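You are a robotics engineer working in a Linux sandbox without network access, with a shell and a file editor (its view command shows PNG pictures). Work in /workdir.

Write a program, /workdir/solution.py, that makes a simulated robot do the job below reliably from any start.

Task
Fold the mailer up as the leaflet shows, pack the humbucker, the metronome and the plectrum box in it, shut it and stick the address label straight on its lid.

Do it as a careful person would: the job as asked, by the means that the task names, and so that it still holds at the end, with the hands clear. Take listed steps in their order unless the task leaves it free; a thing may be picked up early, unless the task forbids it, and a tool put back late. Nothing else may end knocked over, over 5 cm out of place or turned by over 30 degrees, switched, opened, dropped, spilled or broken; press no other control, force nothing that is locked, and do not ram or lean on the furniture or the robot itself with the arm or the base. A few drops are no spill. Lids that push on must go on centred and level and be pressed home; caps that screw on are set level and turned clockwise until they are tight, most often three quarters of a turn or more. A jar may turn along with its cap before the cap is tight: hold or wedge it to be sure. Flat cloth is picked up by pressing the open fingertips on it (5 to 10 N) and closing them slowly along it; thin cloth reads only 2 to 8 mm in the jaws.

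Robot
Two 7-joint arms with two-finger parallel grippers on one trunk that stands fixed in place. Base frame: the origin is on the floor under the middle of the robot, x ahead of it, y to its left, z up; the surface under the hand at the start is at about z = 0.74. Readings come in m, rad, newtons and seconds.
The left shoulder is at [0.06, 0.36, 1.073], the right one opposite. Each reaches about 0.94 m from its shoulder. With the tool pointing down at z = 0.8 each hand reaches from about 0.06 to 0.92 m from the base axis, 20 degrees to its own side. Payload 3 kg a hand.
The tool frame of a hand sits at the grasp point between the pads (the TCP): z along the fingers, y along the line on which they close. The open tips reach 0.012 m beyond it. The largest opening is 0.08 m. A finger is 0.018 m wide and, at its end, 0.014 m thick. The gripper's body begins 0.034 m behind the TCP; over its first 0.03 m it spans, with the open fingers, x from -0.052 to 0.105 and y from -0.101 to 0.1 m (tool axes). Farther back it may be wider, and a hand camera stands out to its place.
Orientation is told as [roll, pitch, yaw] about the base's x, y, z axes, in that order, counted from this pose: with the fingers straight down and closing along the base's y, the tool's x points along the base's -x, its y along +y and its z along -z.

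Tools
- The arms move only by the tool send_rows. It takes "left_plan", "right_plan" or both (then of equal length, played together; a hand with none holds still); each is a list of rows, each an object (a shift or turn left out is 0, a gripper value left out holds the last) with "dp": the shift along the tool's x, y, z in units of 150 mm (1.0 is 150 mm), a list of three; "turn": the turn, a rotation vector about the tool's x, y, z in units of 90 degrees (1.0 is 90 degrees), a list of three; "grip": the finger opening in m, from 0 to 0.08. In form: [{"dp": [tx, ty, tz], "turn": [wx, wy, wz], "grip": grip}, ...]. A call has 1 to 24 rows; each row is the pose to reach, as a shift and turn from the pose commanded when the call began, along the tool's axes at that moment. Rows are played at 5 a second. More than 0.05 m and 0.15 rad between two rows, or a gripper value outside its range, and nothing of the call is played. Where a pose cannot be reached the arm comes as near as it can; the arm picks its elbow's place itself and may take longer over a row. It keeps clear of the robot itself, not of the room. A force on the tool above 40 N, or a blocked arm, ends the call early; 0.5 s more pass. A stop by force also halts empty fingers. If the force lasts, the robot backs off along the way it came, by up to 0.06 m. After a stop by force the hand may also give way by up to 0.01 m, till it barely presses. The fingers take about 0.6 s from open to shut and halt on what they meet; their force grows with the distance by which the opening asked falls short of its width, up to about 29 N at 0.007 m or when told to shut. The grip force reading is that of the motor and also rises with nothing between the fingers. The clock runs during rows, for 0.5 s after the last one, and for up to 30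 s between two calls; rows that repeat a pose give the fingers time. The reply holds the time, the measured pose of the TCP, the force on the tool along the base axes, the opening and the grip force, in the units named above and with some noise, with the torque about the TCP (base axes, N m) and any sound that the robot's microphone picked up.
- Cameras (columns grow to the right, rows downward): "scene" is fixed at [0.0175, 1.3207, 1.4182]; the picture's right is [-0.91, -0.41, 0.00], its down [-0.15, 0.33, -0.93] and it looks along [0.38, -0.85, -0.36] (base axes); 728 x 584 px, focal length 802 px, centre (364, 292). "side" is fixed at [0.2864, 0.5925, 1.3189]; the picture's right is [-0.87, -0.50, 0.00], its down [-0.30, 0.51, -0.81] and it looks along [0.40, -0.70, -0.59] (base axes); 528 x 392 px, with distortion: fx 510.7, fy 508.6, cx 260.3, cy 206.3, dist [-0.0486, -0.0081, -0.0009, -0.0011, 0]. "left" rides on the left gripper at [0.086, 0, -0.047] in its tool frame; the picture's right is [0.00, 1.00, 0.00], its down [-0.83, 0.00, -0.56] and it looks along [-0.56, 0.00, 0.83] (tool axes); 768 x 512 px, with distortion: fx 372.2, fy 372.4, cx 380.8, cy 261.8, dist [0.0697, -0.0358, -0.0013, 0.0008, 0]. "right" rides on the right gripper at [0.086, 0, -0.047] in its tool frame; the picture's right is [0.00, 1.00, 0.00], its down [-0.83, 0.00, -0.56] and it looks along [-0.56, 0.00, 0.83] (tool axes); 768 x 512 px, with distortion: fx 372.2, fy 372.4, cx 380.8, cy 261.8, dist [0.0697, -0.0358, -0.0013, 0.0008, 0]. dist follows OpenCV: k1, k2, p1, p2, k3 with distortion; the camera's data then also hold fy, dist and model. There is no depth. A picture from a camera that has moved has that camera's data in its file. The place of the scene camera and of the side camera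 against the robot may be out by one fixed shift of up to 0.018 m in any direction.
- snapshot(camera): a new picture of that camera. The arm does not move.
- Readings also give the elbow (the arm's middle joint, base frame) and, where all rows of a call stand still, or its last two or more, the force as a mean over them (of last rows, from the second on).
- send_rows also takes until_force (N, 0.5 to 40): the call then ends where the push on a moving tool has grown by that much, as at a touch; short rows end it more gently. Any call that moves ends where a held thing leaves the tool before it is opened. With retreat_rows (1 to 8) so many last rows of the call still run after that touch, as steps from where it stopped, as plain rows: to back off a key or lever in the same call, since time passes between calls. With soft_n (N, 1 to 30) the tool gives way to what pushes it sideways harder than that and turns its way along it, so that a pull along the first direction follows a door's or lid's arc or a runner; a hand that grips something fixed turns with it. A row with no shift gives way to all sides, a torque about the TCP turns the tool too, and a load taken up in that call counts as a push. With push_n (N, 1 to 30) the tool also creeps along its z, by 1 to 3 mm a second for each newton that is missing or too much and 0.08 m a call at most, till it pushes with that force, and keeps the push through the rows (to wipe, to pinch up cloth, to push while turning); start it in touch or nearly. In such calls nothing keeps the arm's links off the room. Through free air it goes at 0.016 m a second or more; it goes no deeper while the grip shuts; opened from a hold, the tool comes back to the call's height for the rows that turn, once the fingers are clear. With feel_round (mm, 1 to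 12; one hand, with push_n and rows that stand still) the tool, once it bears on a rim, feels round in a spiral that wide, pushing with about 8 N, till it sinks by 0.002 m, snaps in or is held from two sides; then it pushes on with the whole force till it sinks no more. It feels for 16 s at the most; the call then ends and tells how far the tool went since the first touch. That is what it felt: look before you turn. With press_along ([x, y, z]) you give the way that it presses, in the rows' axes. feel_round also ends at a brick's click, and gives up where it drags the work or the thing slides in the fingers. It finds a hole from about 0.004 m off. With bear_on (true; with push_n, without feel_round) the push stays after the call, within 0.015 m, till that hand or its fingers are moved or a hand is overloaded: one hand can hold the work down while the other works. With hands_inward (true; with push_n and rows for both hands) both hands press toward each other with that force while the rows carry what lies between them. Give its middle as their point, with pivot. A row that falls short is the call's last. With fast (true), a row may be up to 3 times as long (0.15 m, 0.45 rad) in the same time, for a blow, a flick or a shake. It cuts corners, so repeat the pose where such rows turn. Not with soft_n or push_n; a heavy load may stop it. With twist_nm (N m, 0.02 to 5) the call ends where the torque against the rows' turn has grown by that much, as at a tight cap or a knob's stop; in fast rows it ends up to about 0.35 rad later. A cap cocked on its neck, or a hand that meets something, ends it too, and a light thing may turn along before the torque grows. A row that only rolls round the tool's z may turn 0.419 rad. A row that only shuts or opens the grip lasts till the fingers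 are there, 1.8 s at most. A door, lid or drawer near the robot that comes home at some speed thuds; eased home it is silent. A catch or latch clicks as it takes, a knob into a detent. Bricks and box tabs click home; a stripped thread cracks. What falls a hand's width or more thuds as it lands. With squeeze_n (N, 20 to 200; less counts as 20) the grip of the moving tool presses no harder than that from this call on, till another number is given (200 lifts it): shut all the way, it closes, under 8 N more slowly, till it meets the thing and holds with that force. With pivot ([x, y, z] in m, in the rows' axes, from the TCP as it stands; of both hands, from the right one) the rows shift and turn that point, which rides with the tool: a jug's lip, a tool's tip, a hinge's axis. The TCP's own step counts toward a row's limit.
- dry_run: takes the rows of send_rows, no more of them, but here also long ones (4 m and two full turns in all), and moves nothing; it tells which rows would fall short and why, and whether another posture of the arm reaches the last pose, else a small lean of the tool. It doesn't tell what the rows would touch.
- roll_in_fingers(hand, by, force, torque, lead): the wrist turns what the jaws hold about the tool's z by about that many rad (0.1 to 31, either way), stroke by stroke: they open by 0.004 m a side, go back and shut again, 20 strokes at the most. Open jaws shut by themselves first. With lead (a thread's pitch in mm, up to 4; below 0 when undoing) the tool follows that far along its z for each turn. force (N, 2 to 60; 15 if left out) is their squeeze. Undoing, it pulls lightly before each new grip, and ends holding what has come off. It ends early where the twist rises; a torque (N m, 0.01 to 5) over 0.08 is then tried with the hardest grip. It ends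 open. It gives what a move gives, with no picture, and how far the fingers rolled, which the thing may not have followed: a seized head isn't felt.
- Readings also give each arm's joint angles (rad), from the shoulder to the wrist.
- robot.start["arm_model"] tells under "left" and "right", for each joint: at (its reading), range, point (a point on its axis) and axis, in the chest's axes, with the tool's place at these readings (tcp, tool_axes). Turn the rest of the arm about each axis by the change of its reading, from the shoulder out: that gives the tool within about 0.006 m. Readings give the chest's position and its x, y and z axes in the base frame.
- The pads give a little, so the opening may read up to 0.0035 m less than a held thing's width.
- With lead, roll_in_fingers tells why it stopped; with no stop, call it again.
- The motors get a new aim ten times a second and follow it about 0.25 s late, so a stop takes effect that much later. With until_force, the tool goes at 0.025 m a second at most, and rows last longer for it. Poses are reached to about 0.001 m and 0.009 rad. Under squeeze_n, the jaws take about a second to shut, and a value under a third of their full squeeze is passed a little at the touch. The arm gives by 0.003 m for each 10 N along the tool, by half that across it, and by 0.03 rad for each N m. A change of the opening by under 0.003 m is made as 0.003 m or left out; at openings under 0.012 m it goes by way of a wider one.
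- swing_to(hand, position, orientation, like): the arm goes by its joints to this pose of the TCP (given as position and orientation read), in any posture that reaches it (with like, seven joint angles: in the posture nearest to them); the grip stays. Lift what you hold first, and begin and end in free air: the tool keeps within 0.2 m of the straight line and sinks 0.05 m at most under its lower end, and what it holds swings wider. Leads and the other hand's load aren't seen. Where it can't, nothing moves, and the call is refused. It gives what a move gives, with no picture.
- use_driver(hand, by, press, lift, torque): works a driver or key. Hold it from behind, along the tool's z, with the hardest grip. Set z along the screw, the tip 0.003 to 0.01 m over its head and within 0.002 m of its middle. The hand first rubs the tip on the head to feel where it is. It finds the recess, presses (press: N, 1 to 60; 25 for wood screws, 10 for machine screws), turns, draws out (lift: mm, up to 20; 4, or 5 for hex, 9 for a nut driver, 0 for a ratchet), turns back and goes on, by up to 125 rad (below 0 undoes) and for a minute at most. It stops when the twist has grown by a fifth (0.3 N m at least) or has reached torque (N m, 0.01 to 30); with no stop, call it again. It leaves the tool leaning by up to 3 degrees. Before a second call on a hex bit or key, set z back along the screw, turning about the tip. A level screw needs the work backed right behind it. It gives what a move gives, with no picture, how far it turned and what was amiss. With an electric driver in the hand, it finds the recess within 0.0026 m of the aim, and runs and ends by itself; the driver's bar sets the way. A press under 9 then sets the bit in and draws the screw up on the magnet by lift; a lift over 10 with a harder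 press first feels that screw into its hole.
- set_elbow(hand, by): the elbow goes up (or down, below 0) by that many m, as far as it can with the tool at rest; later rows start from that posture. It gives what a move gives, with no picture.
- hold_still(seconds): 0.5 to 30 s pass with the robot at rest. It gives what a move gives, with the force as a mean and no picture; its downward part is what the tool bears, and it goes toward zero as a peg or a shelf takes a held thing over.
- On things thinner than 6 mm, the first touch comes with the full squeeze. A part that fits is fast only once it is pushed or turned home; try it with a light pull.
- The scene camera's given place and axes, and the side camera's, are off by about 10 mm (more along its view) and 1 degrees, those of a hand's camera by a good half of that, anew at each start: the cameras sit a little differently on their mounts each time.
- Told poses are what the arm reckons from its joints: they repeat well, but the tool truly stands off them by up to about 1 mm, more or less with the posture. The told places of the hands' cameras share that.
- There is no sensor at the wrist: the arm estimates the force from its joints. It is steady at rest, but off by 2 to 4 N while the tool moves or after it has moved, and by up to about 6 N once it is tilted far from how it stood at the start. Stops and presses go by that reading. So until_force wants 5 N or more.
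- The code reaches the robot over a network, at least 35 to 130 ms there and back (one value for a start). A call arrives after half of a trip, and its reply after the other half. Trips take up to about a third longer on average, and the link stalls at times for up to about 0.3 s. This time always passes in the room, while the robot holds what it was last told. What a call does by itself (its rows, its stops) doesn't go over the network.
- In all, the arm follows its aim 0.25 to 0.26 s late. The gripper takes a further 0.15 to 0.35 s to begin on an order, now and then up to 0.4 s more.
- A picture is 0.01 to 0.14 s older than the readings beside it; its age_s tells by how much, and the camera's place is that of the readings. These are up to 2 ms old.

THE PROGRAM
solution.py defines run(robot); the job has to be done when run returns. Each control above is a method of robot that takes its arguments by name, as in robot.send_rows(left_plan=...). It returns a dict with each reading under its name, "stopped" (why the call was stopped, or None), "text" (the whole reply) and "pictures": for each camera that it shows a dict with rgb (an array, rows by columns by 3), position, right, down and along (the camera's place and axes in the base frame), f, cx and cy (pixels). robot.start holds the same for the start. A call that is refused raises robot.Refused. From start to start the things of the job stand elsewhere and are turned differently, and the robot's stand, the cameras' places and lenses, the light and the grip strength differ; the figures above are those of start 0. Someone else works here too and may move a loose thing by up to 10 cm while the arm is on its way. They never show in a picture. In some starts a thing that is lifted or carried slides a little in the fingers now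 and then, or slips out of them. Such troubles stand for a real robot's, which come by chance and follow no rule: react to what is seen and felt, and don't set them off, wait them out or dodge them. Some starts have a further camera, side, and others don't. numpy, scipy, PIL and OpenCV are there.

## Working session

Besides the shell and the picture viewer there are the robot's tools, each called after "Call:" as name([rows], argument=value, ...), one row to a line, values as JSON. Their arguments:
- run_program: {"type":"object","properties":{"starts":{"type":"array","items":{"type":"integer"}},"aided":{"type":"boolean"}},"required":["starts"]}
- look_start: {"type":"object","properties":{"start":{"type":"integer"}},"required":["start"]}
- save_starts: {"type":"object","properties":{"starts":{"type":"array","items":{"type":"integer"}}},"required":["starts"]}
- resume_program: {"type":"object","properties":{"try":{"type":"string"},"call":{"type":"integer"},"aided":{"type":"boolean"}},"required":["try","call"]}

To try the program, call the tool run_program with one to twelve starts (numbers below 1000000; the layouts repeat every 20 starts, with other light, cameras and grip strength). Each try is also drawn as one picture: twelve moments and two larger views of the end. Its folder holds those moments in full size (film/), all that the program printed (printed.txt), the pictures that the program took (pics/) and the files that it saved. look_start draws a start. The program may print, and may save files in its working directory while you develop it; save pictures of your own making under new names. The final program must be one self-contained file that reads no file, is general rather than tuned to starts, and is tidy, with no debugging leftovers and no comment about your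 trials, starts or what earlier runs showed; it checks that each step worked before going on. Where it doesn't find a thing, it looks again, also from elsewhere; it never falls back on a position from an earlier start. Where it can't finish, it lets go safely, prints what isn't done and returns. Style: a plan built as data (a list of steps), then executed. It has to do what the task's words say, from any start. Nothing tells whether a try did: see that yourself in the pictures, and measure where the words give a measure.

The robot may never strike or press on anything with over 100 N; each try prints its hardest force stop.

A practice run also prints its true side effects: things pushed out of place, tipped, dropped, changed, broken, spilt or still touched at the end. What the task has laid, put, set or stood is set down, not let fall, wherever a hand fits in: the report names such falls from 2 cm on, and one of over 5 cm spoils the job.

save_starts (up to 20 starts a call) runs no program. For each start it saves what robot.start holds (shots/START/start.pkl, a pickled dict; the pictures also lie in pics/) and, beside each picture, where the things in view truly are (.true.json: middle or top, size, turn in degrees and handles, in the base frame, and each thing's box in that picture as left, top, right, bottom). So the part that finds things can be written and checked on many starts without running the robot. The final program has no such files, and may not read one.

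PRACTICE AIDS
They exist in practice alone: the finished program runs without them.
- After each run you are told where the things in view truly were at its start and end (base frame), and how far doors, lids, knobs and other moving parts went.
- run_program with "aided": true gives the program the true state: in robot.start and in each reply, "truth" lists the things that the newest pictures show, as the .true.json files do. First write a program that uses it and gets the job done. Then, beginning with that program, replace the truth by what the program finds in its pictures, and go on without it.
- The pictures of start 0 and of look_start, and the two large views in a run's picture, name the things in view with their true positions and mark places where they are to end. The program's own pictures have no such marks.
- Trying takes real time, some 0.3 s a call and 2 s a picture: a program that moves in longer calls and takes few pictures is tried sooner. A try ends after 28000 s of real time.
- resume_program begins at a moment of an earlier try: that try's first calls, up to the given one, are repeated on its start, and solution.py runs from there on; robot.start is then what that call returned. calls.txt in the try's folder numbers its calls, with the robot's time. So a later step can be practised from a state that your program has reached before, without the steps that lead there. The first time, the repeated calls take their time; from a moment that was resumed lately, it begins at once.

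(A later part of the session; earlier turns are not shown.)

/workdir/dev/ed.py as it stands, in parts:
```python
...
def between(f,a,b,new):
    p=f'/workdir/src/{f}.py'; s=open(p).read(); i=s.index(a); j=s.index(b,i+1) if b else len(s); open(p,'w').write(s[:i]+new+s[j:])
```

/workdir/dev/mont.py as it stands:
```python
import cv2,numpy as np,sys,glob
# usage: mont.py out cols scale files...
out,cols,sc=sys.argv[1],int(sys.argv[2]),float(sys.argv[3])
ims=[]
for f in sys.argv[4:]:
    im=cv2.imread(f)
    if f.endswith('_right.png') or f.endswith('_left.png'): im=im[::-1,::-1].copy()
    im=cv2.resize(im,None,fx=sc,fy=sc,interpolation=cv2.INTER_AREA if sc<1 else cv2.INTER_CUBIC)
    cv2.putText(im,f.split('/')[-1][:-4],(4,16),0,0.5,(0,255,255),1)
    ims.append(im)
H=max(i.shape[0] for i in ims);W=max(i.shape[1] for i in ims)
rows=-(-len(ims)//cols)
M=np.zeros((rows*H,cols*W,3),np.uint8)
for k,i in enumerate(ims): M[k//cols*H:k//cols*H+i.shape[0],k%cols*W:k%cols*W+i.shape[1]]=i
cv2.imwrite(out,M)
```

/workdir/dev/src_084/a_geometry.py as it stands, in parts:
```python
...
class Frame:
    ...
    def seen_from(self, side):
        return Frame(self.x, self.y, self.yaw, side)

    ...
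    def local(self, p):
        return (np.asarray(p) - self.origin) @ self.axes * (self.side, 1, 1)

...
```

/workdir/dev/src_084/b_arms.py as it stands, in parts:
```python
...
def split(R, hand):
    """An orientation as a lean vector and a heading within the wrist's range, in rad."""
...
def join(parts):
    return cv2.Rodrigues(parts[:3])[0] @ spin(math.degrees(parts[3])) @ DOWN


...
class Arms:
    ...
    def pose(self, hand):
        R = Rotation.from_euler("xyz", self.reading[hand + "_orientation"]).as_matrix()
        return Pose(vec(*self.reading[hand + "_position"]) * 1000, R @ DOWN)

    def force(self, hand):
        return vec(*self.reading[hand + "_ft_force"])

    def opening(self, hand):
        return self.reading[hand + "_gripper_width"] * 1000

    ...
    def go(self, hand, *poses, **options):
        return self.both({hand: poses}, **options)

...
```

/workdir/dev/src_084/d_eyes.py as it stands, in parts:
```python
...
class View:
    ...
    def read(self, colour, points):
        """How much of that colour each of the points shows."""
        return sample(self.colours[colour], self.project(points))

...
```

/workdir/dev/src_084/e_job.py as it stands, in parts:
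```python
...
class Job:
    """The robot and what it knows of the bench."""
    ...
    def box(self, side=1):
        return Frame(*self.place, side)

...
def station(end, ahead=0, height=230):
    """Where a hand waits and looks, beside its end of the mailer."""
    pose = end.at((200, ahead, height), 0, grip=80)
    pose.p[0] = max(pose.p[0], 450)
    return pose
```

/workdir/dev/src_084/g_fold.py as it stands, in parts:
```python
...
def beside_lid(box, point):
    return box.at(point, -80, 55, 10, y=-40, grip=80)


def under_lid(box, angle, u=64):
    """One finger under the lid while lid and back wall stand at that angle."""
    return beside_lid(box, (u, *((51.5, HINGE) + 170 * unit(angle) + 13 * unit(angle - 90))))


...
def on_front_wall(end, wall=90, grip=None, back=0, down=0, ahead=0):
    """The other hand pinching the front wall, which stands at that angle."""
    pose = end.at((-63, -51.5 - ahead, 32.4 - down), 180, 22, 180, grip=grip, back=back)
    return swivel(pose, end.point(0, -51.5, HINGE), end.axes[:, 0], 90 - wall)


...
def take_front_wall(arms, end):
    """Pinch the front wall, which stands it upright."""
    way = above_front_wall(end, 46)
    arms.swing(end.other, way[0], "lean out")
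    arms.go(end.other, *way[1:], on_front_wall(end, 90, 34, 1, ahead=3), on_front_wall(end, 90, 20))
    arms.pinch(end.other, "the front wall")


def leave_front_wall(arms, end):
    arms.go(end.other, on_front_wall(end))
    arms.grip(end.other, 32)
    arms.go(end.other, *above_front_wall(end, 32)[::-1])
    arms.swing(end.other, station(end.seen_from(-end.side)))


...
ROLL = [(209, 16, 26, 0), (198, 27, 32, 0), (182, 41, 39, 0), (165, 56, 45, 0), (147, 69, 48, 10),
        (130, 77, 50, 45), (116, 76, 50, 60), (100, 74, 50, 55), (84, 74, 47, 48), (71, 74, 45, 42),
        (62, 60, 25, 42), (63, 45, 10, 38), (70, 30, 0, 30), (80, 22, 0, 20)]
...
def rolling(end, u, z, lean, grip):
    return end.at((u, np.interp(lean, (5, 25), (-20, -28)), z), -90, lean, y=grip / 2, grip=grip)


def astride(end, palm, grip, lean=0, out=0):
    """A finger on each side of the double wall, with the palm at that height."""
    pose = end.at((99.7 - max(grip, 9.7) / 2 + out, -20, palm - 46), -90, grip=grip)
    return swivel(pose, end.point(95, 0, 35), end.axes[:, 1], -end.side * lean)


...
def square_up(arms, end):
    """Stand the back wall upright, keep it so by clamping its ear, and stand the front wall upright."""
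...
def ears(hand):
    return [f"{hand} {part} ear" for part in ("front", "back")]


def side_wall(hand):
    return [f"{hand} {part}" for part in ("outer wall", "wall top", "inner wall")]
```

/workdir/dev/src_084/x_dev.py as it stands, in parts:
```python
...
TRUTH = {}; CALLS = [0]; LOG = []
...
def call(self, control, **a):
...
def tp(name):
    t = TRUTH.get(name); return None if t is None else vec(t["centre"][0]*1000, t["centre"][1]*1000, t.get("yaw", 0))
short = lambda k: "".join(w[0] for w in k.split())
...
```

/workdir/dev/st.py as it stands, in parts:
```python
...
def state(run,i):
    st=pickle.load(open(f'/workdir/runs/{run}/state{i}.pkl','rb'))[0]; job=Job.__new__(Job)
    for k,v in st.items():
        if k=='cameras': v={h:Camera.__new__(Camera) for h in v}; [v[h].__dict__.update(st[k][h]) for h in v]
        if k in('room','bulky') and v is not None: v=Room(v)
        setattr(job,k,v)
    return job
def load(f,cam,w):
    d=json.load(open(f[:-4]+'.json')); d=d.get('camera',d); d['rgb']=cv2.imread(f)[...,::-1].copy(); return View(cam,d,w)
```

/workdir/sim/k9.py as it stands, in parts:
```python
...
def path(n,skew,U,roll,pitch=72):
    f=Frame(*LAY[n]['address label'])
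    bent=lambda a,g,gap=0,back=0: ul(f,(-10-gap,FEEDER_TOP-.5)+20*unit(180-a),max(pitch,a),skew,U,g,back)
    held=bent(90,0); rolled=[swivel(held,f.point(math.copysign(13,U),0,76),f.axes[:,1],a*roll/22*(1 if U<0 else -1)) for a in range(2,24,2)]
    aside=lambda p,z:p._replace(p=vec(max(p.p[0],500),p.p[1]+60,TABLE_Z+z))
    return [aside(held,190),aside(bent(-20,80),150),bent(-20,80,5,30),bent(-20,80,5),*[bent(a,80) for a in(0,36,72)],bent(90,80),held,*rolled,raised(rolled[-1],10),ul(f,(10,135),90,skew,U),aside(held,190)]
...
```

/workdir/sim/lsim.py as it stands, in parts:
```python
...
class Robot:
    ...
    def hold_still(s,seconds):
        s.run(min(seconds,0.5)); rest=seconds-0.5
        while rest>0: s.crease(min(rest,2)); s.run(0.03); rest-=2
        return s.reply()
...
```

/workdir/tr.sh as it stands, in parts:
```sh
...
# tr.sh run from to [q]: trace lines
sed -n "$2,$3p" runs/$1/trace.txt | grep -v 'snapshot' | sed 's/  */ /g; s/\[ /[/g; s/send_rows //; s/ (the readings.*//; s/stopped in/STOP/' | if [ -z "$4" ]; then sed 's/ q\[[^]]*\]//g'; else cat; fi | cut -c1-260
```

View /workdir/v/m.png

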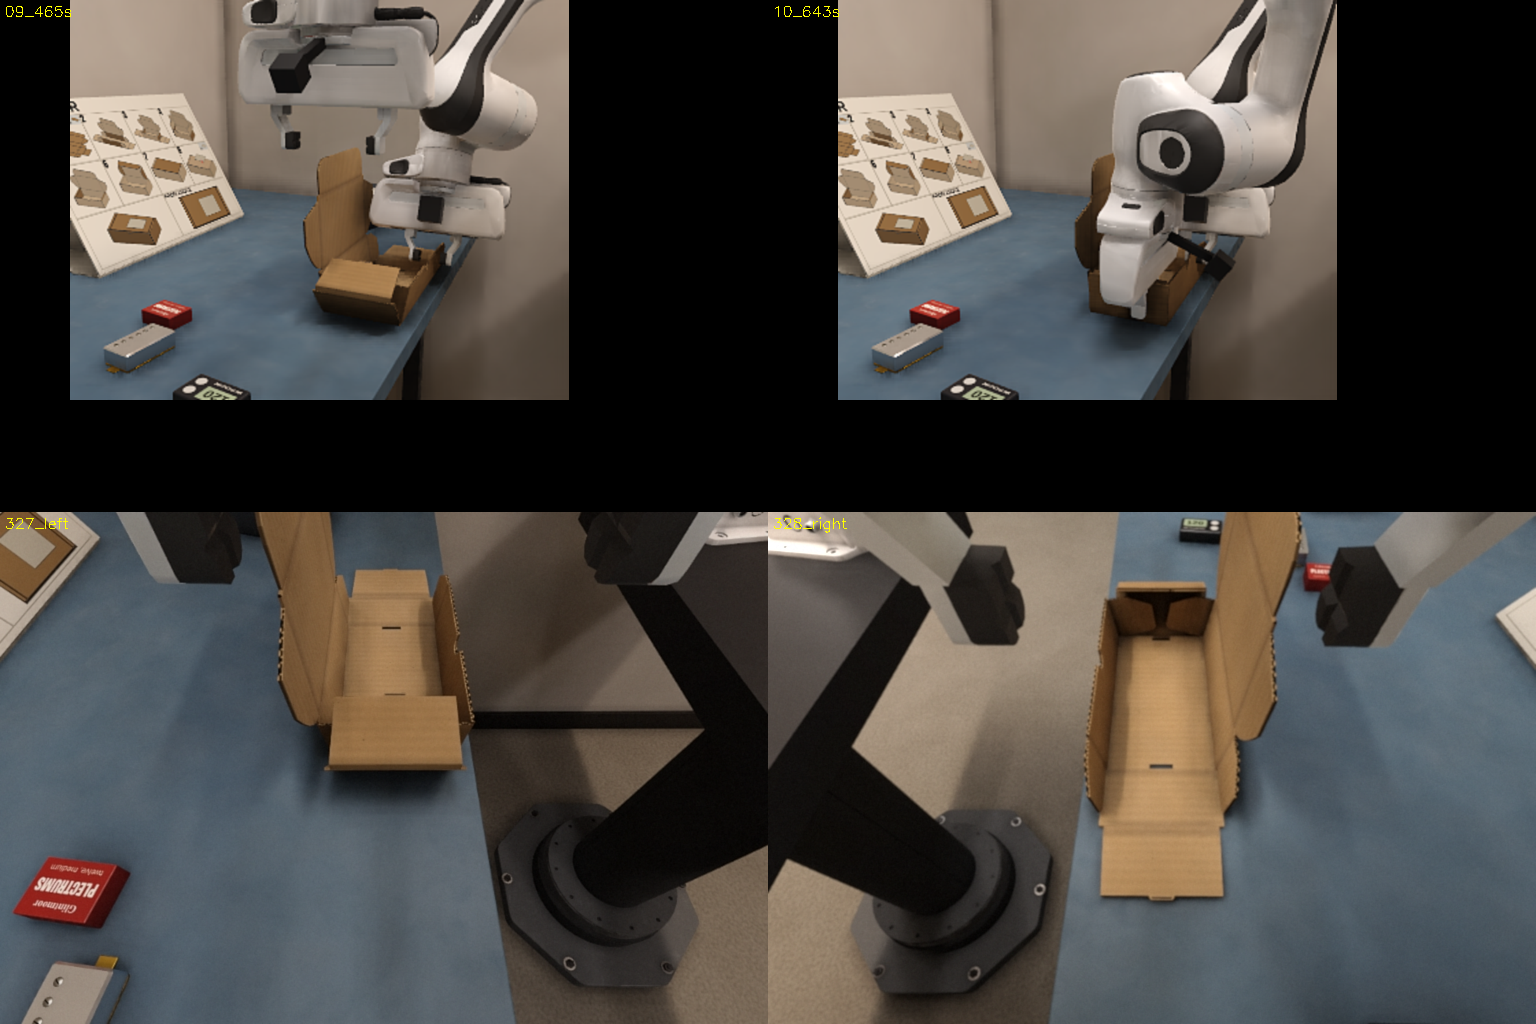

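```bash
cd /workdir; sed -n 238,243p runs/084_start200/calls.txt | cut -c1-150; cat > src/x_lock.py <<'E'
def tr(job, tag, snap=True):
    a = job.arms
    if snap: a.call("snapshot", camera="right")
    g = lambda k: TRUTH.get("mailer " + k, {}).get("now", float("nan"))
    print(f"{tag:22s} L{job.box(-1).local(a.pose('left').p)} F{a.force('left')} w{a.opening('left'):.1f} click {a.clicked} | " + (" ".join(f"{short(k)}{g(k):.1f}" for k in ["front wall", "back wall", *ears("left"), *side_wall("left")]) + f" {tp('mailer')}" if snap else ""))
def start_lock(robot, folder="084_start200"):
    robot.start.update(robot.hold_still(seconds=0.5), arm_model=pickle.load(open("/workdir/shots/1/start.pkl", "rb"))["arm_model"])
    job = Job(robot); state, _ = pickle.load(open(f"/workdir/runs/{folder}/state7.pkl", "rb"))
    job.angles, job.sites = state["angles"], state["sites"]; job.place = job.sites["left"]
    end = job.box(-1)
    job.arms.aim = {"left": rolling(end, *ROLL[-1])._replace(grip=None), "right": on_front_wall(end, down=5)}
    return job, job.arms, end
def run(robot):
    try: experiment(*start_lock(robot))
    except Exception: print(traceback.format_exc())
E
cat > src/x_exp.py <<'E'
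def experiment(job, arms, end):
    far = end.seen_from(-end.side)
    tr(job, "start")
    arms.go(end.hand, astride(end, 63, 16), astride(end, 56, 16), step=3); tr(job, "56 16")
    leave_front_wall(arms, end)
    arms.go(end.other, beside_lid(far, (150, 150, 190)), under_lid(far, 62, 110), under_lid(far, 62, 40), under_lid(far, 76, 40))
    arms.go(end.other, under_lid(far, 100, 40), step=10); tr(job, "pushed")
    arms.go(end.hand, *[astride(end, 56, 12.5)] * 3, step=3)
    arms.go(end.hand, *[astride(end, 56, 0)] * 2, step=3); tr(job, "clamped")
    arms.go(end.hand, *[astride(end, 52, 0, 2)] * 2, step=3); tr(job, "clamped 52")
    arms.go(end.other, under_lid(far, 76, 40), under_lid(far, 76, 110), station(far)); tr(job, "left lid")
    take_front_wall(arms, end); tr(job, "front taken")
    arms.go(end.other, on_front_wall(end, 92), on_front_wall(end, 92, down=2)); tr(job, "front 92")
    for press in [(51, 12), (47, 12), (56, 12), (62, 12), (62, 15), (53, 15), (53, 12), (53, 0), (51, 12)]:
        arms.go(end.hand, *[astride(end, *press)] * 3, step=3); tr(job, str(press))
        if arms.clicked: break
E
./build.sh src/x_dev.py src/x_lock.py src/x_exp.py; cat build.sh
```

```text
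238 405.4 s send_rows
239 406.3 s send_rows
240 407.6 s send_rows
241 408.9 s send_rows
242 410.1 s send_rows
243 410.8 s send_rows
#!/bin/bash
# build.sh [dev files...] : concatenates the sources (and dev files) into solution.py
cd /workdir; cat src/[a-j]_*.py "$@" > solution.py; python3 -c "import ast;ast.parse(open('solution.py').read())"
```

Call:
resume_program(try="084_start200", call=240, aided=true)

```text
start 200: the program ran to its end; ended at 443 s after 30 calls; force stops 0; side effects: po mailer front is still touched; po mailer left side is still touched; po mailer lid is still touched; po mailer left roll is still touched; picture: runs/085_start200/film.png
truly, at the start (base frame, m): mailer middle [0.604, -0.069, 0.741], turned -31.0 degrees; humbucker middle [0.671, 0.274, 0.75], turned 178.0 degrees; mailer inside top [0.606, -0.065, 0.743], turned -31.0 degrees; metronome middle [0.529, 0.202, 0.749], turned 23.0 degrees; plectrum box middle [0.819, 0.191, 0.749], turned 36.0 degrees; address label middle [0.628, -0.329, 0.816], turned -107.0 degrees; mailer left lid wing middle [0.592, 0.119, 0.741], turned to 0.0 degrees (shut 90.0, open 0.0); mailer tuck flap middle [0.72, 0.127, 0.741], turned to -0.0 degrees (shut 90.0, open 0.0); power plug middle [0.687, 0.451, 0.745], turned 90.0 degrees; mailer lid middle [0.683, 0.064, 0.741], turned to -0.0 degrees (shut 90.0, open 0.0); power lead middle [0.575, 0.472, 0.742]; mailer left back ear middle [0.542, 0.057, 0.741], turned to 0.0 degrees (shut 90.0, open 0.0); power plug middle [0.687, 0.493, 0.745], turned 90.0 degrees; mailer back wall middle [0.644, -0.002, 0.741], turned to -0.0 degrees (shut 90.0, open 0.0); mailer front wall middle [0.564, -0.136, 0.741], turned to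 0.0 degrees (shut 90.0, open 0.0); mailer left front ear middle [0.464, -0.075, 0.741], turned to -0.0 degrees (shut 90.0, open 0.0)
truly, at the end (base frame, m): mailer middle [0.522, 0.01, 0.741], turned -90.0 degrees; humbucker middle [0.71, 0.299, 0.75], turned 83.0 degrees; mailer inside top [0.526, 0.01, 0.743], turned -90.0 degrees; metronome middle [0.58, 0.349, 0.749], turned -7.0 degrees; plectrum box middle [0.739, 0.218, 0.749], turned -8.0 degrees; address label middle [0.628, -0.329, 0.816], turned -107.0 degrees; mailer left front ear middle [0.493, 0.105, 0.766], turned to 89.7 degrees (shut 90.0, open 0.0); mailer left inner wall middle [0.522, 0.101, 0.769], turned to 90.3 degrees (shut 90.0, open 0.0); mailer left outer wall middle [0.522, 0.108, 0.768], turned to 90.2 degrees (shut 90.0, open 0.0); mailer left wall top middle [0.522, 0.105, 0.795], turned to 88.9 degrees (shut 90.0, open 0.0); mailer left back ear middle [0.552, 0.105, 0.768], turned to 89.7 degrees (shut 90.0, open 0.0); mailer right front ear middle [0.47, -0.107, 0.767], turned to 0.0 degrees (shut 90.0, open 0.0); mailer front wall middle [0.47, 0.01, 0.768], turned to 91.0 degrees (shut 90.0, open 0.0); mailer right outer wall middle [0.521, -0.115, 0.742], turned to 0.4 degrees (shut 90.0, open 0.0); mailer right wall top middle [0.521, -0.145, 0.742], turned to 1.1 degrees (shut 90.0, open 0.0); mailer left lid wing middle [0.573, 0.116, 0.845], turned to -0.2 degrees (shut 90.0, open 0.0)
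truly, parts that move: mailer left lid wing turns from 90 (shut) to 0 (open) degrees: 0 at the start, -0.2 to 0 on the way, -0.2 at the end; mailer tuck flap turns from 90 (shut) to 0 (open) degrees: -0 at the start, -1.7 to 1.4 on the way, -1.7 at the end; mailer lid turns from 90 (shut) to 0 (open) degrees: -0 at the start, -0.7 to 21.7 on the way, 8.7 at the end; mailer left back ear turns from 90 (shut) to 0 (open) degrees: 0 at the start, -5.2 to 138.8 on the way, 89.7 at the end; mailer back wall turns from 90 (shut) to 0 (open) degrees: -0 at the start, -1.4 to 90.5 on the way, 90.5 at the end; mailer front wall turns from 90 (shut) to 0 (open) degrees: 0 at the start, -3.9 to 134.4 on the way, 91 at the end; mailer left front ear turns from 90 (shut) to 0 (open) degrees: -0 at the start, -0.4 to 152.2 on the way, 89.7 at the end; mailer left inner wall turns from 90 (shut) to 0 (open) degrees: -0 at the start, -0.3 to 110 on the way, 90.3 at the end
start                  L[ 89.9 -19.7  34.3] F[ 1.7 -0.4  2.7] w19.9 click False | fw90.0 bwnan lfe89.4 lbe89.1 low88.8 lwt67.5 liw96.6 [521.   9. -90.]
56 16                  L[ 91.4 -19.4  24.8] F[2.5 0.6 7.1] w16.1 click False | fw89.8 bwnan lfe89.4 lbe89.4 low89.4 lwt64.5 liw106.7 [521.   9. -90.]
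pushed                 L[ 91.8 -19.9  24.1] F[1.9 1.1 6.2] w16.1 click False | fw81.3 bw86.0 lfe89.3 lbe89.4 low89.4 lwt70.7 liw103.4 [511.   7. -96.]
clamped                L[ 94.5 -19.8  24.3] F[2.3 2.2 5.1] w8.8 click False | fw81.5 bw90.2 lfe89.5 lbe89.5 low90.0 lwt70.2 liw110.0 [520.   9. -91.]
clamped 52             L[ 94.4 -19.6  24.2] F[-2.6  1.6 15.2] w8.8 click False | fw81.6 bw90.5 lfe89.9 lbe89.8 low90.4 lwt71.4 liw108.8 [520.   9. -91.]
left lid               L[ 94.5 -19.2  23.9] F[-0.4  1.7 17.5] w8.8 click False | fw81.7 bw90.5 lfe89.8 lbe89.8 low90.4 lwt71.5 liw108.7 [521.  10. -90.]
front taken            L[ 95.1 -18.7  23.9] F[-1.8  1.9 14.4] w8.8 click False | fw88.4 bw90.5 lfe89.8 lbe89.8 low90.4 lwt72.0 liw108.2 [522.  10. -90.]
front 92               L[ 95.1 -18.7  23.9] F[-1.7  2.1 13.4] w8.8 click False | fw90.6 bw90.5 lfe89.8 lbe89.8 low90.4 lwt72.0 liw108.2 [522.  10. -90.]
   [28] experiment:  heard: click
(51, 12)               L[ 93.8 -18.4  22. ] F[-1.   3.8 12.2] w12.3 click True | fw91.0 bw90.5 lfe89.6 lbe89.7 low90.2 lwt88.9 liw90.3 [522.  10. -90.]
```

```bash
cd /workdir; sed -i 's/    robot.start.update(robot.hold_still(seconds=0.5), arm_model/    robot.start.update(arm_model/' src/x_lock.py; cat > src/x_exp.py <<'E'
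def experiment(job, arms, end):
    square_up(arms, end); tr(job, "squared", False)
    for press in [(51, 12), (47, 12), (56, 12), (62, 12), (62, 15), (53, 15), (53, 12), (53, 0), (51, 12)]:
        arms.go(end.hand, *[astride(end, *press)] * 3, step=3); tr(job, str(press))
        if arms.clicked: break
E
./build.sh src/x_dev.py src/x_lock.py src/x_exp.py
```

```text
(no output)
```

Call:
resume_program(try="084_start200", call=240, aided=true)

```text
start 200: the program ran to its end; ended at 456 s after 39 calls; force stops 0; side effects: po mailer front is still touched; po mailer left inner is still touched; po mailer left roll is still touched; picture: runs/086_start200/film.png
truly, at the start (base frame, m): mailer middle [0.604, -0.069, 0.741], turned -31.0 degrees; humbucker middle [0.671, 0.274, 0.75], turned 178.0 degrees; mailer inside top [0.606, -0.065, 0.743], turned -31.0 degrees; metronome middle [0.529, 0.202, 0.749], turned 23.0 degrees; plectrum box middle [0.819, 0.191, 0.749], turned 36.0 degrees; address label middle [0.628, -0.329, 0.816], turned -107.0 degrees; mailer left lid wing middle [0.592, 0.119, 0.741], turned to 0.0 degrees (shut 90.0, open 0.0); mailer tuck flap middle [0.72, 0.127, 0.741], turned to -0.0 degrees (shut 90.0, open 0.0); power plug middle [0.687, 0.451, 0.745], turned 90.0 degrees; mailer lid middle [0.683, 0.064, 0.741], turned to -0.0 degrees (shut 90.0, open 0.0); power lead middle [0.575, 0.472, 0.742]; mailer left back ear middle [0.542, 0.057, 0.741], turned to 0.0 degrees (shut 90.0, open 0.0); power plug middle [0.687, 0.493, 0.745], turned 90.0 degrees; mailer back wall middle [0.644, -0.002, 0.741], turned to -0.0 degrees (shut 90.0, open 0.0); mailer front wall middle [0.564, -0.136, 0.741],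 turned to 0.0 degrees (shut 90.0, open 0.0); mailer left front ear middle [0.464, -0.075, 0.741], turned to -0.0 degrees (shut 90.0, open 0.0)
truly, at the end (base frame, m): mailer middle [0.521, 0.01, 0.741], turned -90.0 degrees; humbucker middle [0.71, 0.299, 0.75], turned 83.0 degrees; mailer inside top [0.525, 0.01, 0.743], turned -90.0 degrees; metronome middle [0.58, 0.349, 0.749], turned -7.0 degrees; plectrum box middle [0.739, 0.218, 0.749], turned -8.0 degrees; mailer left front ear middle [0.493, 0.105, 0.766], turned to 89.5 degrees (shut 90.0, open 0.0); mailer left outer wall middle [0.522, 0.108, 0.768], turned to 89.9 degrees (shut 90.0, open 0.0); mailer left inner wall middle [0.522, 0.1, 0.771], turned to 106.9 degrees (shut 90.0, open 0.0); mailer left wall top middle [0.522, 0.105, 0.796], turned to 70.1 degrees (shut 90.0, open 0.0); mailer right front ear middle [0.47, -0.107, 0.767], turned to 0.0 degrees (shut 90.0, open 0.0); mailer left back ear middle [0.554, 0.105, 0.769], turned to 89.5 degrees (shut 90.0, open 0.0); mailer front wall middle [0.47, 0.01, 0.768], turned to 91.6 degrees (shut 90.0, open 0.0); mailer right outer wall middle [0.521, -0.115, 0.742], turned to 0.7 degrees (shut 90.0, open 0.0); mailer left lid wing middle [0.581, 0.115, 0.845], turned to -1.4 degrees (shut 90.0, open 0.0); mailer back wall middle [0.576, 0.009, 0.768], turned to 82.9 degrees (shut 90.0, open 0.0); mailer right inner wall middle [0.52, -0.174, 0.744], turned to 1.1 degrees (shut 90.0, open 0.0)
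truly, parts that move: mailer left lid wing turns from 90 (shut) to 0 (open) degrees: 0 at the start, -1.7 to 0 on the way, -1.4 at the end; mailer tuck flap turns from 90 (shut) to 0 (open) degrees: -0 at the start, -0.4 to 1.3 on the way, -0.4 at the end; mailer lid turns from 90 (shut) to 0 (open) degrees: -0 at the start, -0 to 12.3 on the way, 8.7 at the end; mailer left back ear turns from 90 (shut) to 0 (open) degrees: 0 at the start, 0 to 90.1 on the way, 89.5 at the end; mailer back wall turns from 90 (shut) to 0 (open) degrees: -0 at the start, -0 to 90.7 on the way, 82.9 at the end; mailer front wall turns from 90 (shut) to 0 (open) degrees: 0 at the start, 0 to 91.6 on the way, 91.6 at the end; mailer left front ear turns from 90 (shut) to 0 (open) degrees: -0 at the start, -0 to 90 on the way, 89.5 at the end; mailer left inner wall turns from 90 (shut) to 0 (open) degrees: 95.6 at the start, 95.6 to 110.8 on the way, 106.9 at the end
   [1] experiment/square_up: stopped in row 4 (left hand): the held thing left the tool; the commanded pose is now the measured one
   [11] experiment/square_up: stopped in row 3 (left hand): the held thing left the tool; the commanded pose is now the measured one
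squared                L[ 94.3 -18.7  23.9] F[-0.8  3.6 13.5] w8.8 click False | 
(51, 12)               L[ 93.5 -18.5  23.8] F[-1.7  5.3 17.3] w11.9 click False | fw91.3 bw85.2 lfe90.0 lbe90.0 low90.5 lwt69.4 liw108.9 [522.   9. -90.]
(47, 12)               L[ 93.3 -18.4  23.8] F[-5.2  6.8 26. ] w11.9 click False | fw91.3 bw84.9 lfe90.0 lbe90.1 low90.5 lwt69.7 liw108.5 [522.   9. -90.]
(56, 12)               L[ 94.  -19.2  24. ] F[0.2 3.5 4.6] w11.9 click False | fw91.4 bw83.9 lfe89.5 lbe89.5 low90.0 lwt69.5 liw108.6 [521.   9. -90.]
(62, 12)               L[ 93.8 -20.3  27.1] F[ 0.6  1.7 -2. ] w12.3 click False | fw91.6 bw83.4 lfe89.5 lbe89.5 low89.8 lwt66.9 liw109.1 [521.  10. -90.]
(62, 15)               L[ 92.5 -19.6  28. ] F[0.2 2.5 0. ] w15.4 click False | fw91.6 bw83.2 lfe89.4 lbe89.4 low89.4 lwt64.5 liw107.1 [521.  10. -90.]
(53, 15)               L[ 92.5 -19.3  23.7] F[-1.4  5.4 12.2] w14.7 click False | fw91.6 bw83.1 lfe89.5 lbe89.4 low89.5 lwt71.4 liw102.7 [521.  10. -90.]
(53, 12)               L[ 93.1 -19.1  23.5] F[-2.5  4.5 11.8] w13.6 click False | fw91.6 bw83.0 lfe89.4 lbe89.4 low89.5 lwt71.3 liw103.4 [521.  10. -90.]
(53, 0)                L[ 94.9 -18.9  24.3] F[-2.2  6.5 14.2] w8.8 click False | fw91.6 bw83.0 lfe89.5 lbe89.5 low90.0 lwt69.3 liw110.8 [521.  10. -90.]
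(51, 12)               L[ 93.8 -18.9  23.8] F[-4.   7.3 17.3] w11.9 click False | fw91.6 bw82.9 lfe89.5 lbe89.5 low89.9 lwt70.1 liw106.9 [521.  10. -90.]
```

```bash
cd /workdir; cat > src/x_exp.py <<'E'
def experiment(job, arms, end):
    square_up(arms, end); tr(job, "squared")
    for press in [(51, 12, 3, 2), (50, 12, 4, 2.5), (49, 12, 0, 0), (47, 12)]:
        arms.go(end.hand, *[astride(end, *press)] * 3, step=3); tr(job, str(press))
        if arms.clicked: break
E
./build.sh src/x_dev.py src/x_lock.py src/x_exp.py
```

```text
(no output)
```

Call:
resume_program(try="084_start200", call=240, aided=true)

```text
start 200: the program ran to its end; ended at 442 s after 22 calls; force stops 0; side effects: po mailer front is still touched; po mailer left inner is still touched; po mailer lid is still touched; po mailer left roll is still touched; picture: runs/087_start200/film.png
truly, at the start (base frame, m): mailer middle [0.604, -0.069, 0.741], turned -31.0 degrees; humbucker middle [0.671, 0.274, 0.75], turned 178.0 degrees; mailer inside top [0.606, -0.065, 0.743], turned -31.0 degrees; metronome middle [0.529, 0.202, 0.749], turned 23.0 degrees; plectrum box middle [0.819, 0.191, 0.749], turned 36.0 degrees; address label middle [0.628, -0.329, 0.816], turned -107.0 degrees; mailer left lid wing middle [0.592, 0.119, 0.741], turned to 0.0 degrees (shut 90.0, open 0.0); mailer tuck flap middle [0.72, 0.127, 0.741], turned to -0.0 degrees (shut 90.0, open 0.0); power plug middle [0.687, 0.451, 0.745], turned 90.0 degrees; mailer lid middle [0.683, 0.064, 0.741], turned to -0.0 degrees (shut 90.0, open 0.0); power lead middle [0.575, 0.472, 0.742]; mailer left back ear middle [0.542, 0.057, 0.741], turned to 0.0 degrees (shut 90.0, open 0.0); power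 plug middle [0.687, 0.493, 0.745], turned 90.0 degrees; mailer back wall middle [0.644, -0.002, 0.741], turned to -0.0 degrees (shut 90.0, open 0.0); mailer front wall middle [0.564, -0.136, 0.741], turned to 0.0 degrees (shut 90.0, open 0.0); mailer left front ear middle [0.464, -0.075, 0.741], turned to -0.0 degrees (shut 90.0, open 0.0)
truly, at the end (base frame, m): mailer middle [0.522, 0.01, 0.741], turned -90.0 degrees; humbucker middle [0.71, 0.299, 0.75], turned 83.0 degrees; mailer inside top [0.526, 0.01, 0.743], turned -90.0 degrees; metronome middle [0.58, 0.349, 0.749], turned -7.0 degrees; plectrum box middle [0.739, 0.218, 0.749], turned -8.0 degrees; mailer left front ear middle [0.493, 0.105, 0.766], turned to 89.4 degrees (shut 90.0, open 0.0); mailer left outer wall middle [0.522, 0.109, 0.768], turned to 89.5 degrees (shut 90.0, open 0.0); mailer left inner wall middle [0.522, 0.102, 0.769], turned to 92.4 degrees (shut 90.0, open 0.0); mailer left wall top middle [0.522, 0.105, 0.795], turned to 88.0 degrees (shut 90.0, open 0.0); mailer left back ear middle [0.552, 0.105, 0.768], turned to 89.4 degrees (shut 90.0, open 0.0); mailer right front ear middle [0.471, -0.107, 0.767], turned to 0.0 degrees (shut 90.0, open 0.0); mailer front wall middle [0.471, 0.01, 0.768], turned to 90.8 degrees (shut 90.0, open 0.0); mailer right outer wall middle [0.522, -0.115, 0.742], turned to 0.5 degrees (shut 90.0, open 0.0); mailer left lid wing middle [0.573, 0.116, 0.845], turned to -0.9 degrees (shut 90.0, open 0.0); mailer back wall middle [0.575, 0.01, 0.768], turned to 87.4 degrees (shut 90.0, open 0.0); mailer right inner wall middle [0.522, -0.174, 0.743], turned to 1.1 degrees (shut 90.0, open 0.0)
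truly, parts that move: mailer left lid wing turns from 90 (shut) to 0 (open) degrees: 0 at the start, -0.9 to 0 on the way, -0.9 at the end; mailer tuck flap turns from 90 (shut) to 0 (open) degrees: -0 at the start, -0.6 to 1.3 on the way, -0.6 at the end; mailer lid turns from 90 (shut) to 0 (open) degrees: -0 at the start, -0 to 12.4 on the way, 8.6 at the end; mailer left back ear turns from 90 (shut) to 0 (open) degrees: 0 at the start, 0 to 89.8 on the way, 89.4 at the end; mailer back wall turns from 90 (shut) to 0 (open) degrees: -0 at the start, -0 to 90.6 on the way, 87.4 at the end; mailer front wall turns from 90 (shut) to 0 (open) degrees: 0 at the start, 0 to 90.8 on the way, 90.8 at the end; mailer left front ear turns from 90 (shut) to 0 (open) degrees: -0 at the start, -0 to 89.9 on the way, 89.4 at the end; mailer left inner wall turns from 90 (shut) to 0 (open) degrees: 95.6 at the start, 92.4 to 111 on the way, 92.4 at the end
squared                L[ 95.1 -19.1  24.1] F[ 1.3  3.4 14.3] w8.8 click False | fw90.4 bw88.4 lfe89.8 lbe89.8 low90.4 lwt70.8 liw109.3 [522.  10. -90.]
   [21] experiment:  heard: click
(51, 12, 3, 2)         L[ 95.7 -18.9  22.2] F[ 0.9  0.1 12.6] w11.9 click True | fw90.8 bw87.4 lfe89.4 lbe89.4 low89.5 lwt88.0 liw92.4 [522.  10. -90.]
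```

```bash
cd /workdir; python - <<'E'
exec(open('dev/ed.py').read())
between('g_fold','# Presses of the palm','\n\n\ndef rolling','''# Presses of the palm on the double wall: the palm's height, the opening, the lean and the shift outward.
# Lean and shift make the inner fingertip lead the tab across the floor to its slot.
PRESSES = [(51, 12, 3, 2), (50, 12, 5, 3), (49, 12), (47, 12), (56, 12), (56, 0), (53, 0, 3),
           (51, 12, 3, 2), (48, 12, 5, 3), (47, 12), (45, 12)]''')
E
sed -n '/Presses of the palm/,/def astride/p' src/g_fold.py; grep "pack" runs/084_start205/trace.txt | grep -v "travel\|swing\|hold_still" | sed 's/  */ /g; s/\[ /[/g; s/send_rows //; s/ (the readings.*//; s/stopped in/STOP/; s/ q\[[^]]*\]//g; s/ R p[^w]*w[0-9.]*//; s/t=[0-9.]* //' | cut -c1-150; grep "^   mailer\|^   humb\|==" runs/084_start205/printed.txt | cut -c1-200 | tail -14
```

```text
# Presses of the palm on the double wall: the palm's height, the opening, the lean and the shift outward.
# Lean and shift make the inner fingertip lead the tab across the floor to its slot.
PRESSES = [(51, 12, 3, 2), (50, 12, 5, 3), (49, 12), (47, 12), (56, 12), (56, 0), (53, 0, 3),
           (51, 12, 3, 2), (48, 12, 5, 3), (47, 12), (45, 12)]


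def rolling(end, u, z, lean, grip):
    return end.at((u, np.interp(lean, (5, 25), (-20, -28)), z), -90, lean, y=grip / 2, grip=grip)


def astride(end, palm, grip, lean=0, out=0):
525 snapshot pack/fetch/carry/pick/sight/views_from/view L p[721. 270. 921.8] F[0.1 -0.4 -0.1] w80.0 
526 pack/fetch/carry/pick L p[721.2 278.3 787.4] F[-0.7 -1. 0.3] w55.9 
527 pack/fetch/carry/pick L p[721.6 277.9 757.1] F[-0.4 -2.3 1. ] w55.9 
528 pack/fetch/carry/pick/grip L p[721.6 277.9 757.1] F[-0.4 -2.1 1. ] w37.7 
529 pack/fetch/carry L p[720.8 278.1 787.7] F[-1.3 -1.1 -2.2] w37.7 
530 pack/fetch/carry L p[500.7 280.1 787.3] F[0.7 -0.4 -0.4] w37.7 
531 pack/fetch/carry L p[475.8 274. 787.9] F[0. -1.3 -1.4] w37.7 
532 snapshot pack/glance/view L p[475.8 274. 787.9] F[0. -1.3 -1.4] w37.7 
533 pack L p[492.9 100.6 823.6] F[-1.7 -1.8 0.3] w37.7 
534 pack L p[499.9 100.8 763.1] F[0.5 -0.5 0.3] w37.7 
535 pack/grip L p[499.9 100.9 763.1] F[-1.2 -0.3 0.9] w42.8 
536 pack L p[498.6 101.1 778.8] F[-0.8 -0.5 -2.9] w42.8 
537 pack L p[475. 100.7 833.5] F[-0.4 0.6 -2.4] w42.8 
538 pack L p[460.6 59.8 932.1] F[1. -1.1 -0.7] w79.8 
555 snapshot is_packed/views_from/view L p[460. 59.9 932. ] F[0.8 -0.1 0.6] w79.8 
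559 snapshot pack/fetch/carry/pick/sight/views_from/view L p[658.8 220. 921.6] F[-1.5 -0.3 0.1] w79.8 
560 pack/fetch/carry/pick L p[653.2 220.3 789. ] F[-0.6 -1.1 -1.6] w79.8 
561 pack/fetch/carry/pick L p[652.6 220.6 756.7] F[0.3 -0.1 -0.9] w79.8 
562 pack/fetch/carry/pick/grip L p[652.7 220.6 756.9] F[0.6 0.3 -1. ] w63.3 
563 pack/fetch/carry L p[653. 220.6 787.9] F[-0.2 -1.8 -1.3] w63.3 
564 pack/fetch/carry L p[468.2 341.2 788.5] F[2. -1.6 -1.2] w63.3 
565 pack/fetch/carry L p[475.4 275.1 788.1] F[-0.1 0.9 0.1] w63.3 
566 snapshot pack/glance/view L p[475.4 275.1 788.1] F[-0.1 0.9 0.1] w63.3 
567 pack L p[493. 30.8 824.3] F[-1.8 0.1 -0.4] w63.3 
568 pack L p[499.1 31.4 776.6] F[1.5 0.2 -0.7] w63.3 STOP row 13 (left hand): the force on the tool changed by as much as was asked; the commanded pos
569 pack/grip L p[498.2 31.6 776.3] F[-0.1 0. -0.3] w68.3 
570 pack L p[497.8 33. 790.7] F[-0.6 -2.2 0.1] w68.3 
571 pack L p[424.6 33.7 834. ] F[0.3 0.3 -0.2] w68.3 
572 pack/push_back L p[470.2 33.8 811.2] F[0. -1.3 1.8] w30.4 
573 pack/push_back L p[470.7 33.5 807.1] F[-1.3 -0.4 0.7] w30.4 STOP row 3 (left hand): the force on the tool changed by as much as was asked; the com
574 pack/push_back L p[474.6 31.5 833.7] F[1. -1.2 -0.7] w30.4 
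575 pack L p[460.4 59.9 931. ] F[0.6 -1.1 0.5] w79.8 
587 snapshot is_packed/views_from/view L p[481.2 46.4 932. ] F[0.6 -0.4 -0.3] w79.8 
591 pack/keep_in_place/take_front_wall L p[465.8 111.1 783.9] F[-0.6 -0.2 -0.7] w19.8 
592 pack/keep_in_place/take_front_wall/pinch/grip L p[466. 110.9 784.2] F[-0.5 -1.4 0.8] w2.8 
593 pack/keep_in_place/slide L p[453.7 126.6 784. ] F[0.7 -2.3 0. ] w2.8 
594 pack/keep_in_place/leave_front_wall L p[453.6 126.6 784. ] F[0.7 -2.1 0. ] w2.8 
595 pack/keep_in_place/leave_front_wall/grip L p[453.6 126.5 784. ] F[-0.2 -2.2 0.3] w31.7 
596 pack/keep_in_place/leave_front_wall L p[421.1 159.6 927.4] F[0.6 -0.7 0. ] w31.7 
603 snapshot pack/keep_in_place/look/views_from/view L p[505. 261. 982.] F[-0.7 -1.7 1. ] w79.6 
604 snapshot pack/keep_in_place/look/views_from/view L p[505. 261. 982.] F[-0.7 -1.7 1. ] w79.6 
612 snapshot pack/fetch/carry/pick/sight/views_from/view L p[720.4 180.6 922.1] F[-0.9 1.6 -0.7] w79.6 
613 pack/fetch/carry/pick L p[719.7 181.5 788. ] F[0.5 -0.2 0.8] w67.4 
614 pack/fetch/carry/pick L p[720.2 181.1 757.2] F[0.1 -1.2 1.5] w67.4 
615 pack/fetch/carry/pick/grip L p[720.1 181.1 757.1] F[0.1 -1.2 1.5] w48.3 
616 pack/fetch/carry L p[719.7 181.1 788. ] F[0.8 -1.4 0.4] w48.3 
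617 pack/fetch/carry L p[668.6 250.4 787.8] F[0.9 -1. -0.6] w48.3 
618 pack/fetch/carry L p[456.5 279.4 788.3] F[0.1 -0.3 -0.4] w48.3 
619 snapshot pack/glance/view L p[456.5 279.4 788.3] F[0.1 -0.3 -0.4] w48.3 
620 pack L p[483.2 35.1 823.5] F[-1.1 0.7 0.6] w48.3 
621 pack L p[487.8 34.3 778.1] F[0.5 -2.3 1.3] w48.3 STOP row 13 (left hand): the force on the tool changed by as much as was asked; the commanded pos
622 pack/grip L p[487.8 34.1 777.6] F[-0.7 -0.8 2.2] w53.4 
623 pack L p[483. 35. 792.4] F[-0.5 -1. -1.3] w53.4 
624 pack L p[448.1 37.3 833.4] F[-0.1 -0.9 0.4] w53.4 
625 pack L p[461.8 64.4 931.8] F[0.3 -1.6 -1.3] w80.0 
637 snapshot is_packed/views_from/view L p[464.3 63.4 932.6] F[0.6 -0.3 -0.7] w80.0 
   mailer [470.2 -10.1 -89.9] low90/nan lwt90/nan liw90/nan bw89/nan fw93/nan l5/nan lfe90/nan lbe90/nan | 
== 8 fold and lock the right end (call 453, t 740)
   mailer [505.4  59.6 -90. ] low90/nan lwt90/nan liw90/nan bw89/nan fw93/nan l5/nan lfe90/nan lbe90/nan rfe90/nan rbe90/nan row90/nan rwt90/nan riw90/nan | 
== 9 pack the humbucker (call 517, t 850)
   mailer [505.7  59.6 -90.1] l5/nan low90/nan lwt90/nan liw90/nan bw90/nan fw93/nan lfe90/nan lbe90/nan rfe90/nan rbe90/nan row90/nan rwt90/nan riw90/nan | 
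   humb [507.8 101.1  -0.1] true None metr [659.6 219.6  -7.1] true None plec [720.4 180.8 -52.5] true None addr [ 361.8 -434.6 -105.3] true None
== 10 pack the metronome (call 555, t 907)
   mailer [525.9  52.9 -81.6] l18/nan low90/nan lwt90/nan liw90/nan bw89/nan fw93/nan lfe90/nan lbe90/nan rfe90/nan rbe90/nan row90/nan rwt90/nan riw90/nan | 
   humb [507.8 101.1  -0.1] true None metr [551.7  28.9   8.4] true None plec [720.4 180.8 -52.5] true None addr [ 361.8 -434.6 -105.3] true None
== 11 pack the plectrum box (call 587, t 957)
   mailer [509.3  61.6 -92.6] l17/nan low90/nan lwt90/nan liw90/nan bw90/nan fw93/nan lfe90/nan lbe90/nan rfe90/nan rbe90/nan row90/nan rwt90/nan riw90/nan | 
   humb [507.8 101.1  -0.1] true None metr [551.7  28.9   8.4] true None plec [486.   34.7  -2.6] true None addr [ 361.8 -434.6 -105.3] true None
== 12 fold the lid's left wing (call 637, t 1034)
   mailer [654.  123.5 -76.9] l52/nan llw-4/nan low90/nan lwt90/nan liw90/nan bw91/nan fw91/nan lfe90/nan lbe90/nan rfe90/nan rbe90/nan row90/nan rwt90/nan riw90/nan | 
```

```bash
cd /workdir; cat > dev/who.py <<'E'
import sys,glob,os
who=sys.argv[1]; out=[]
for s in sys.argv[2:]:
    run='runs/'+s
    snaps=[l for l in open(run+'/trace.txt').read().split('\n') if ' snapshot ' in l]
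    files=sorted(f for f in glob.glob(run+'/pics/*.png') if not os.path.basename(f).startswith('000'))
    out+=[f for l,f in zip(snaps,files) if who in l]
print(' '.join(out))
E
python dev/mont.py v/m.png 3 0.8 $(python dev/who.py is_packed 084_start205 084_start201 084_start203)
```

```text
(no output)
```

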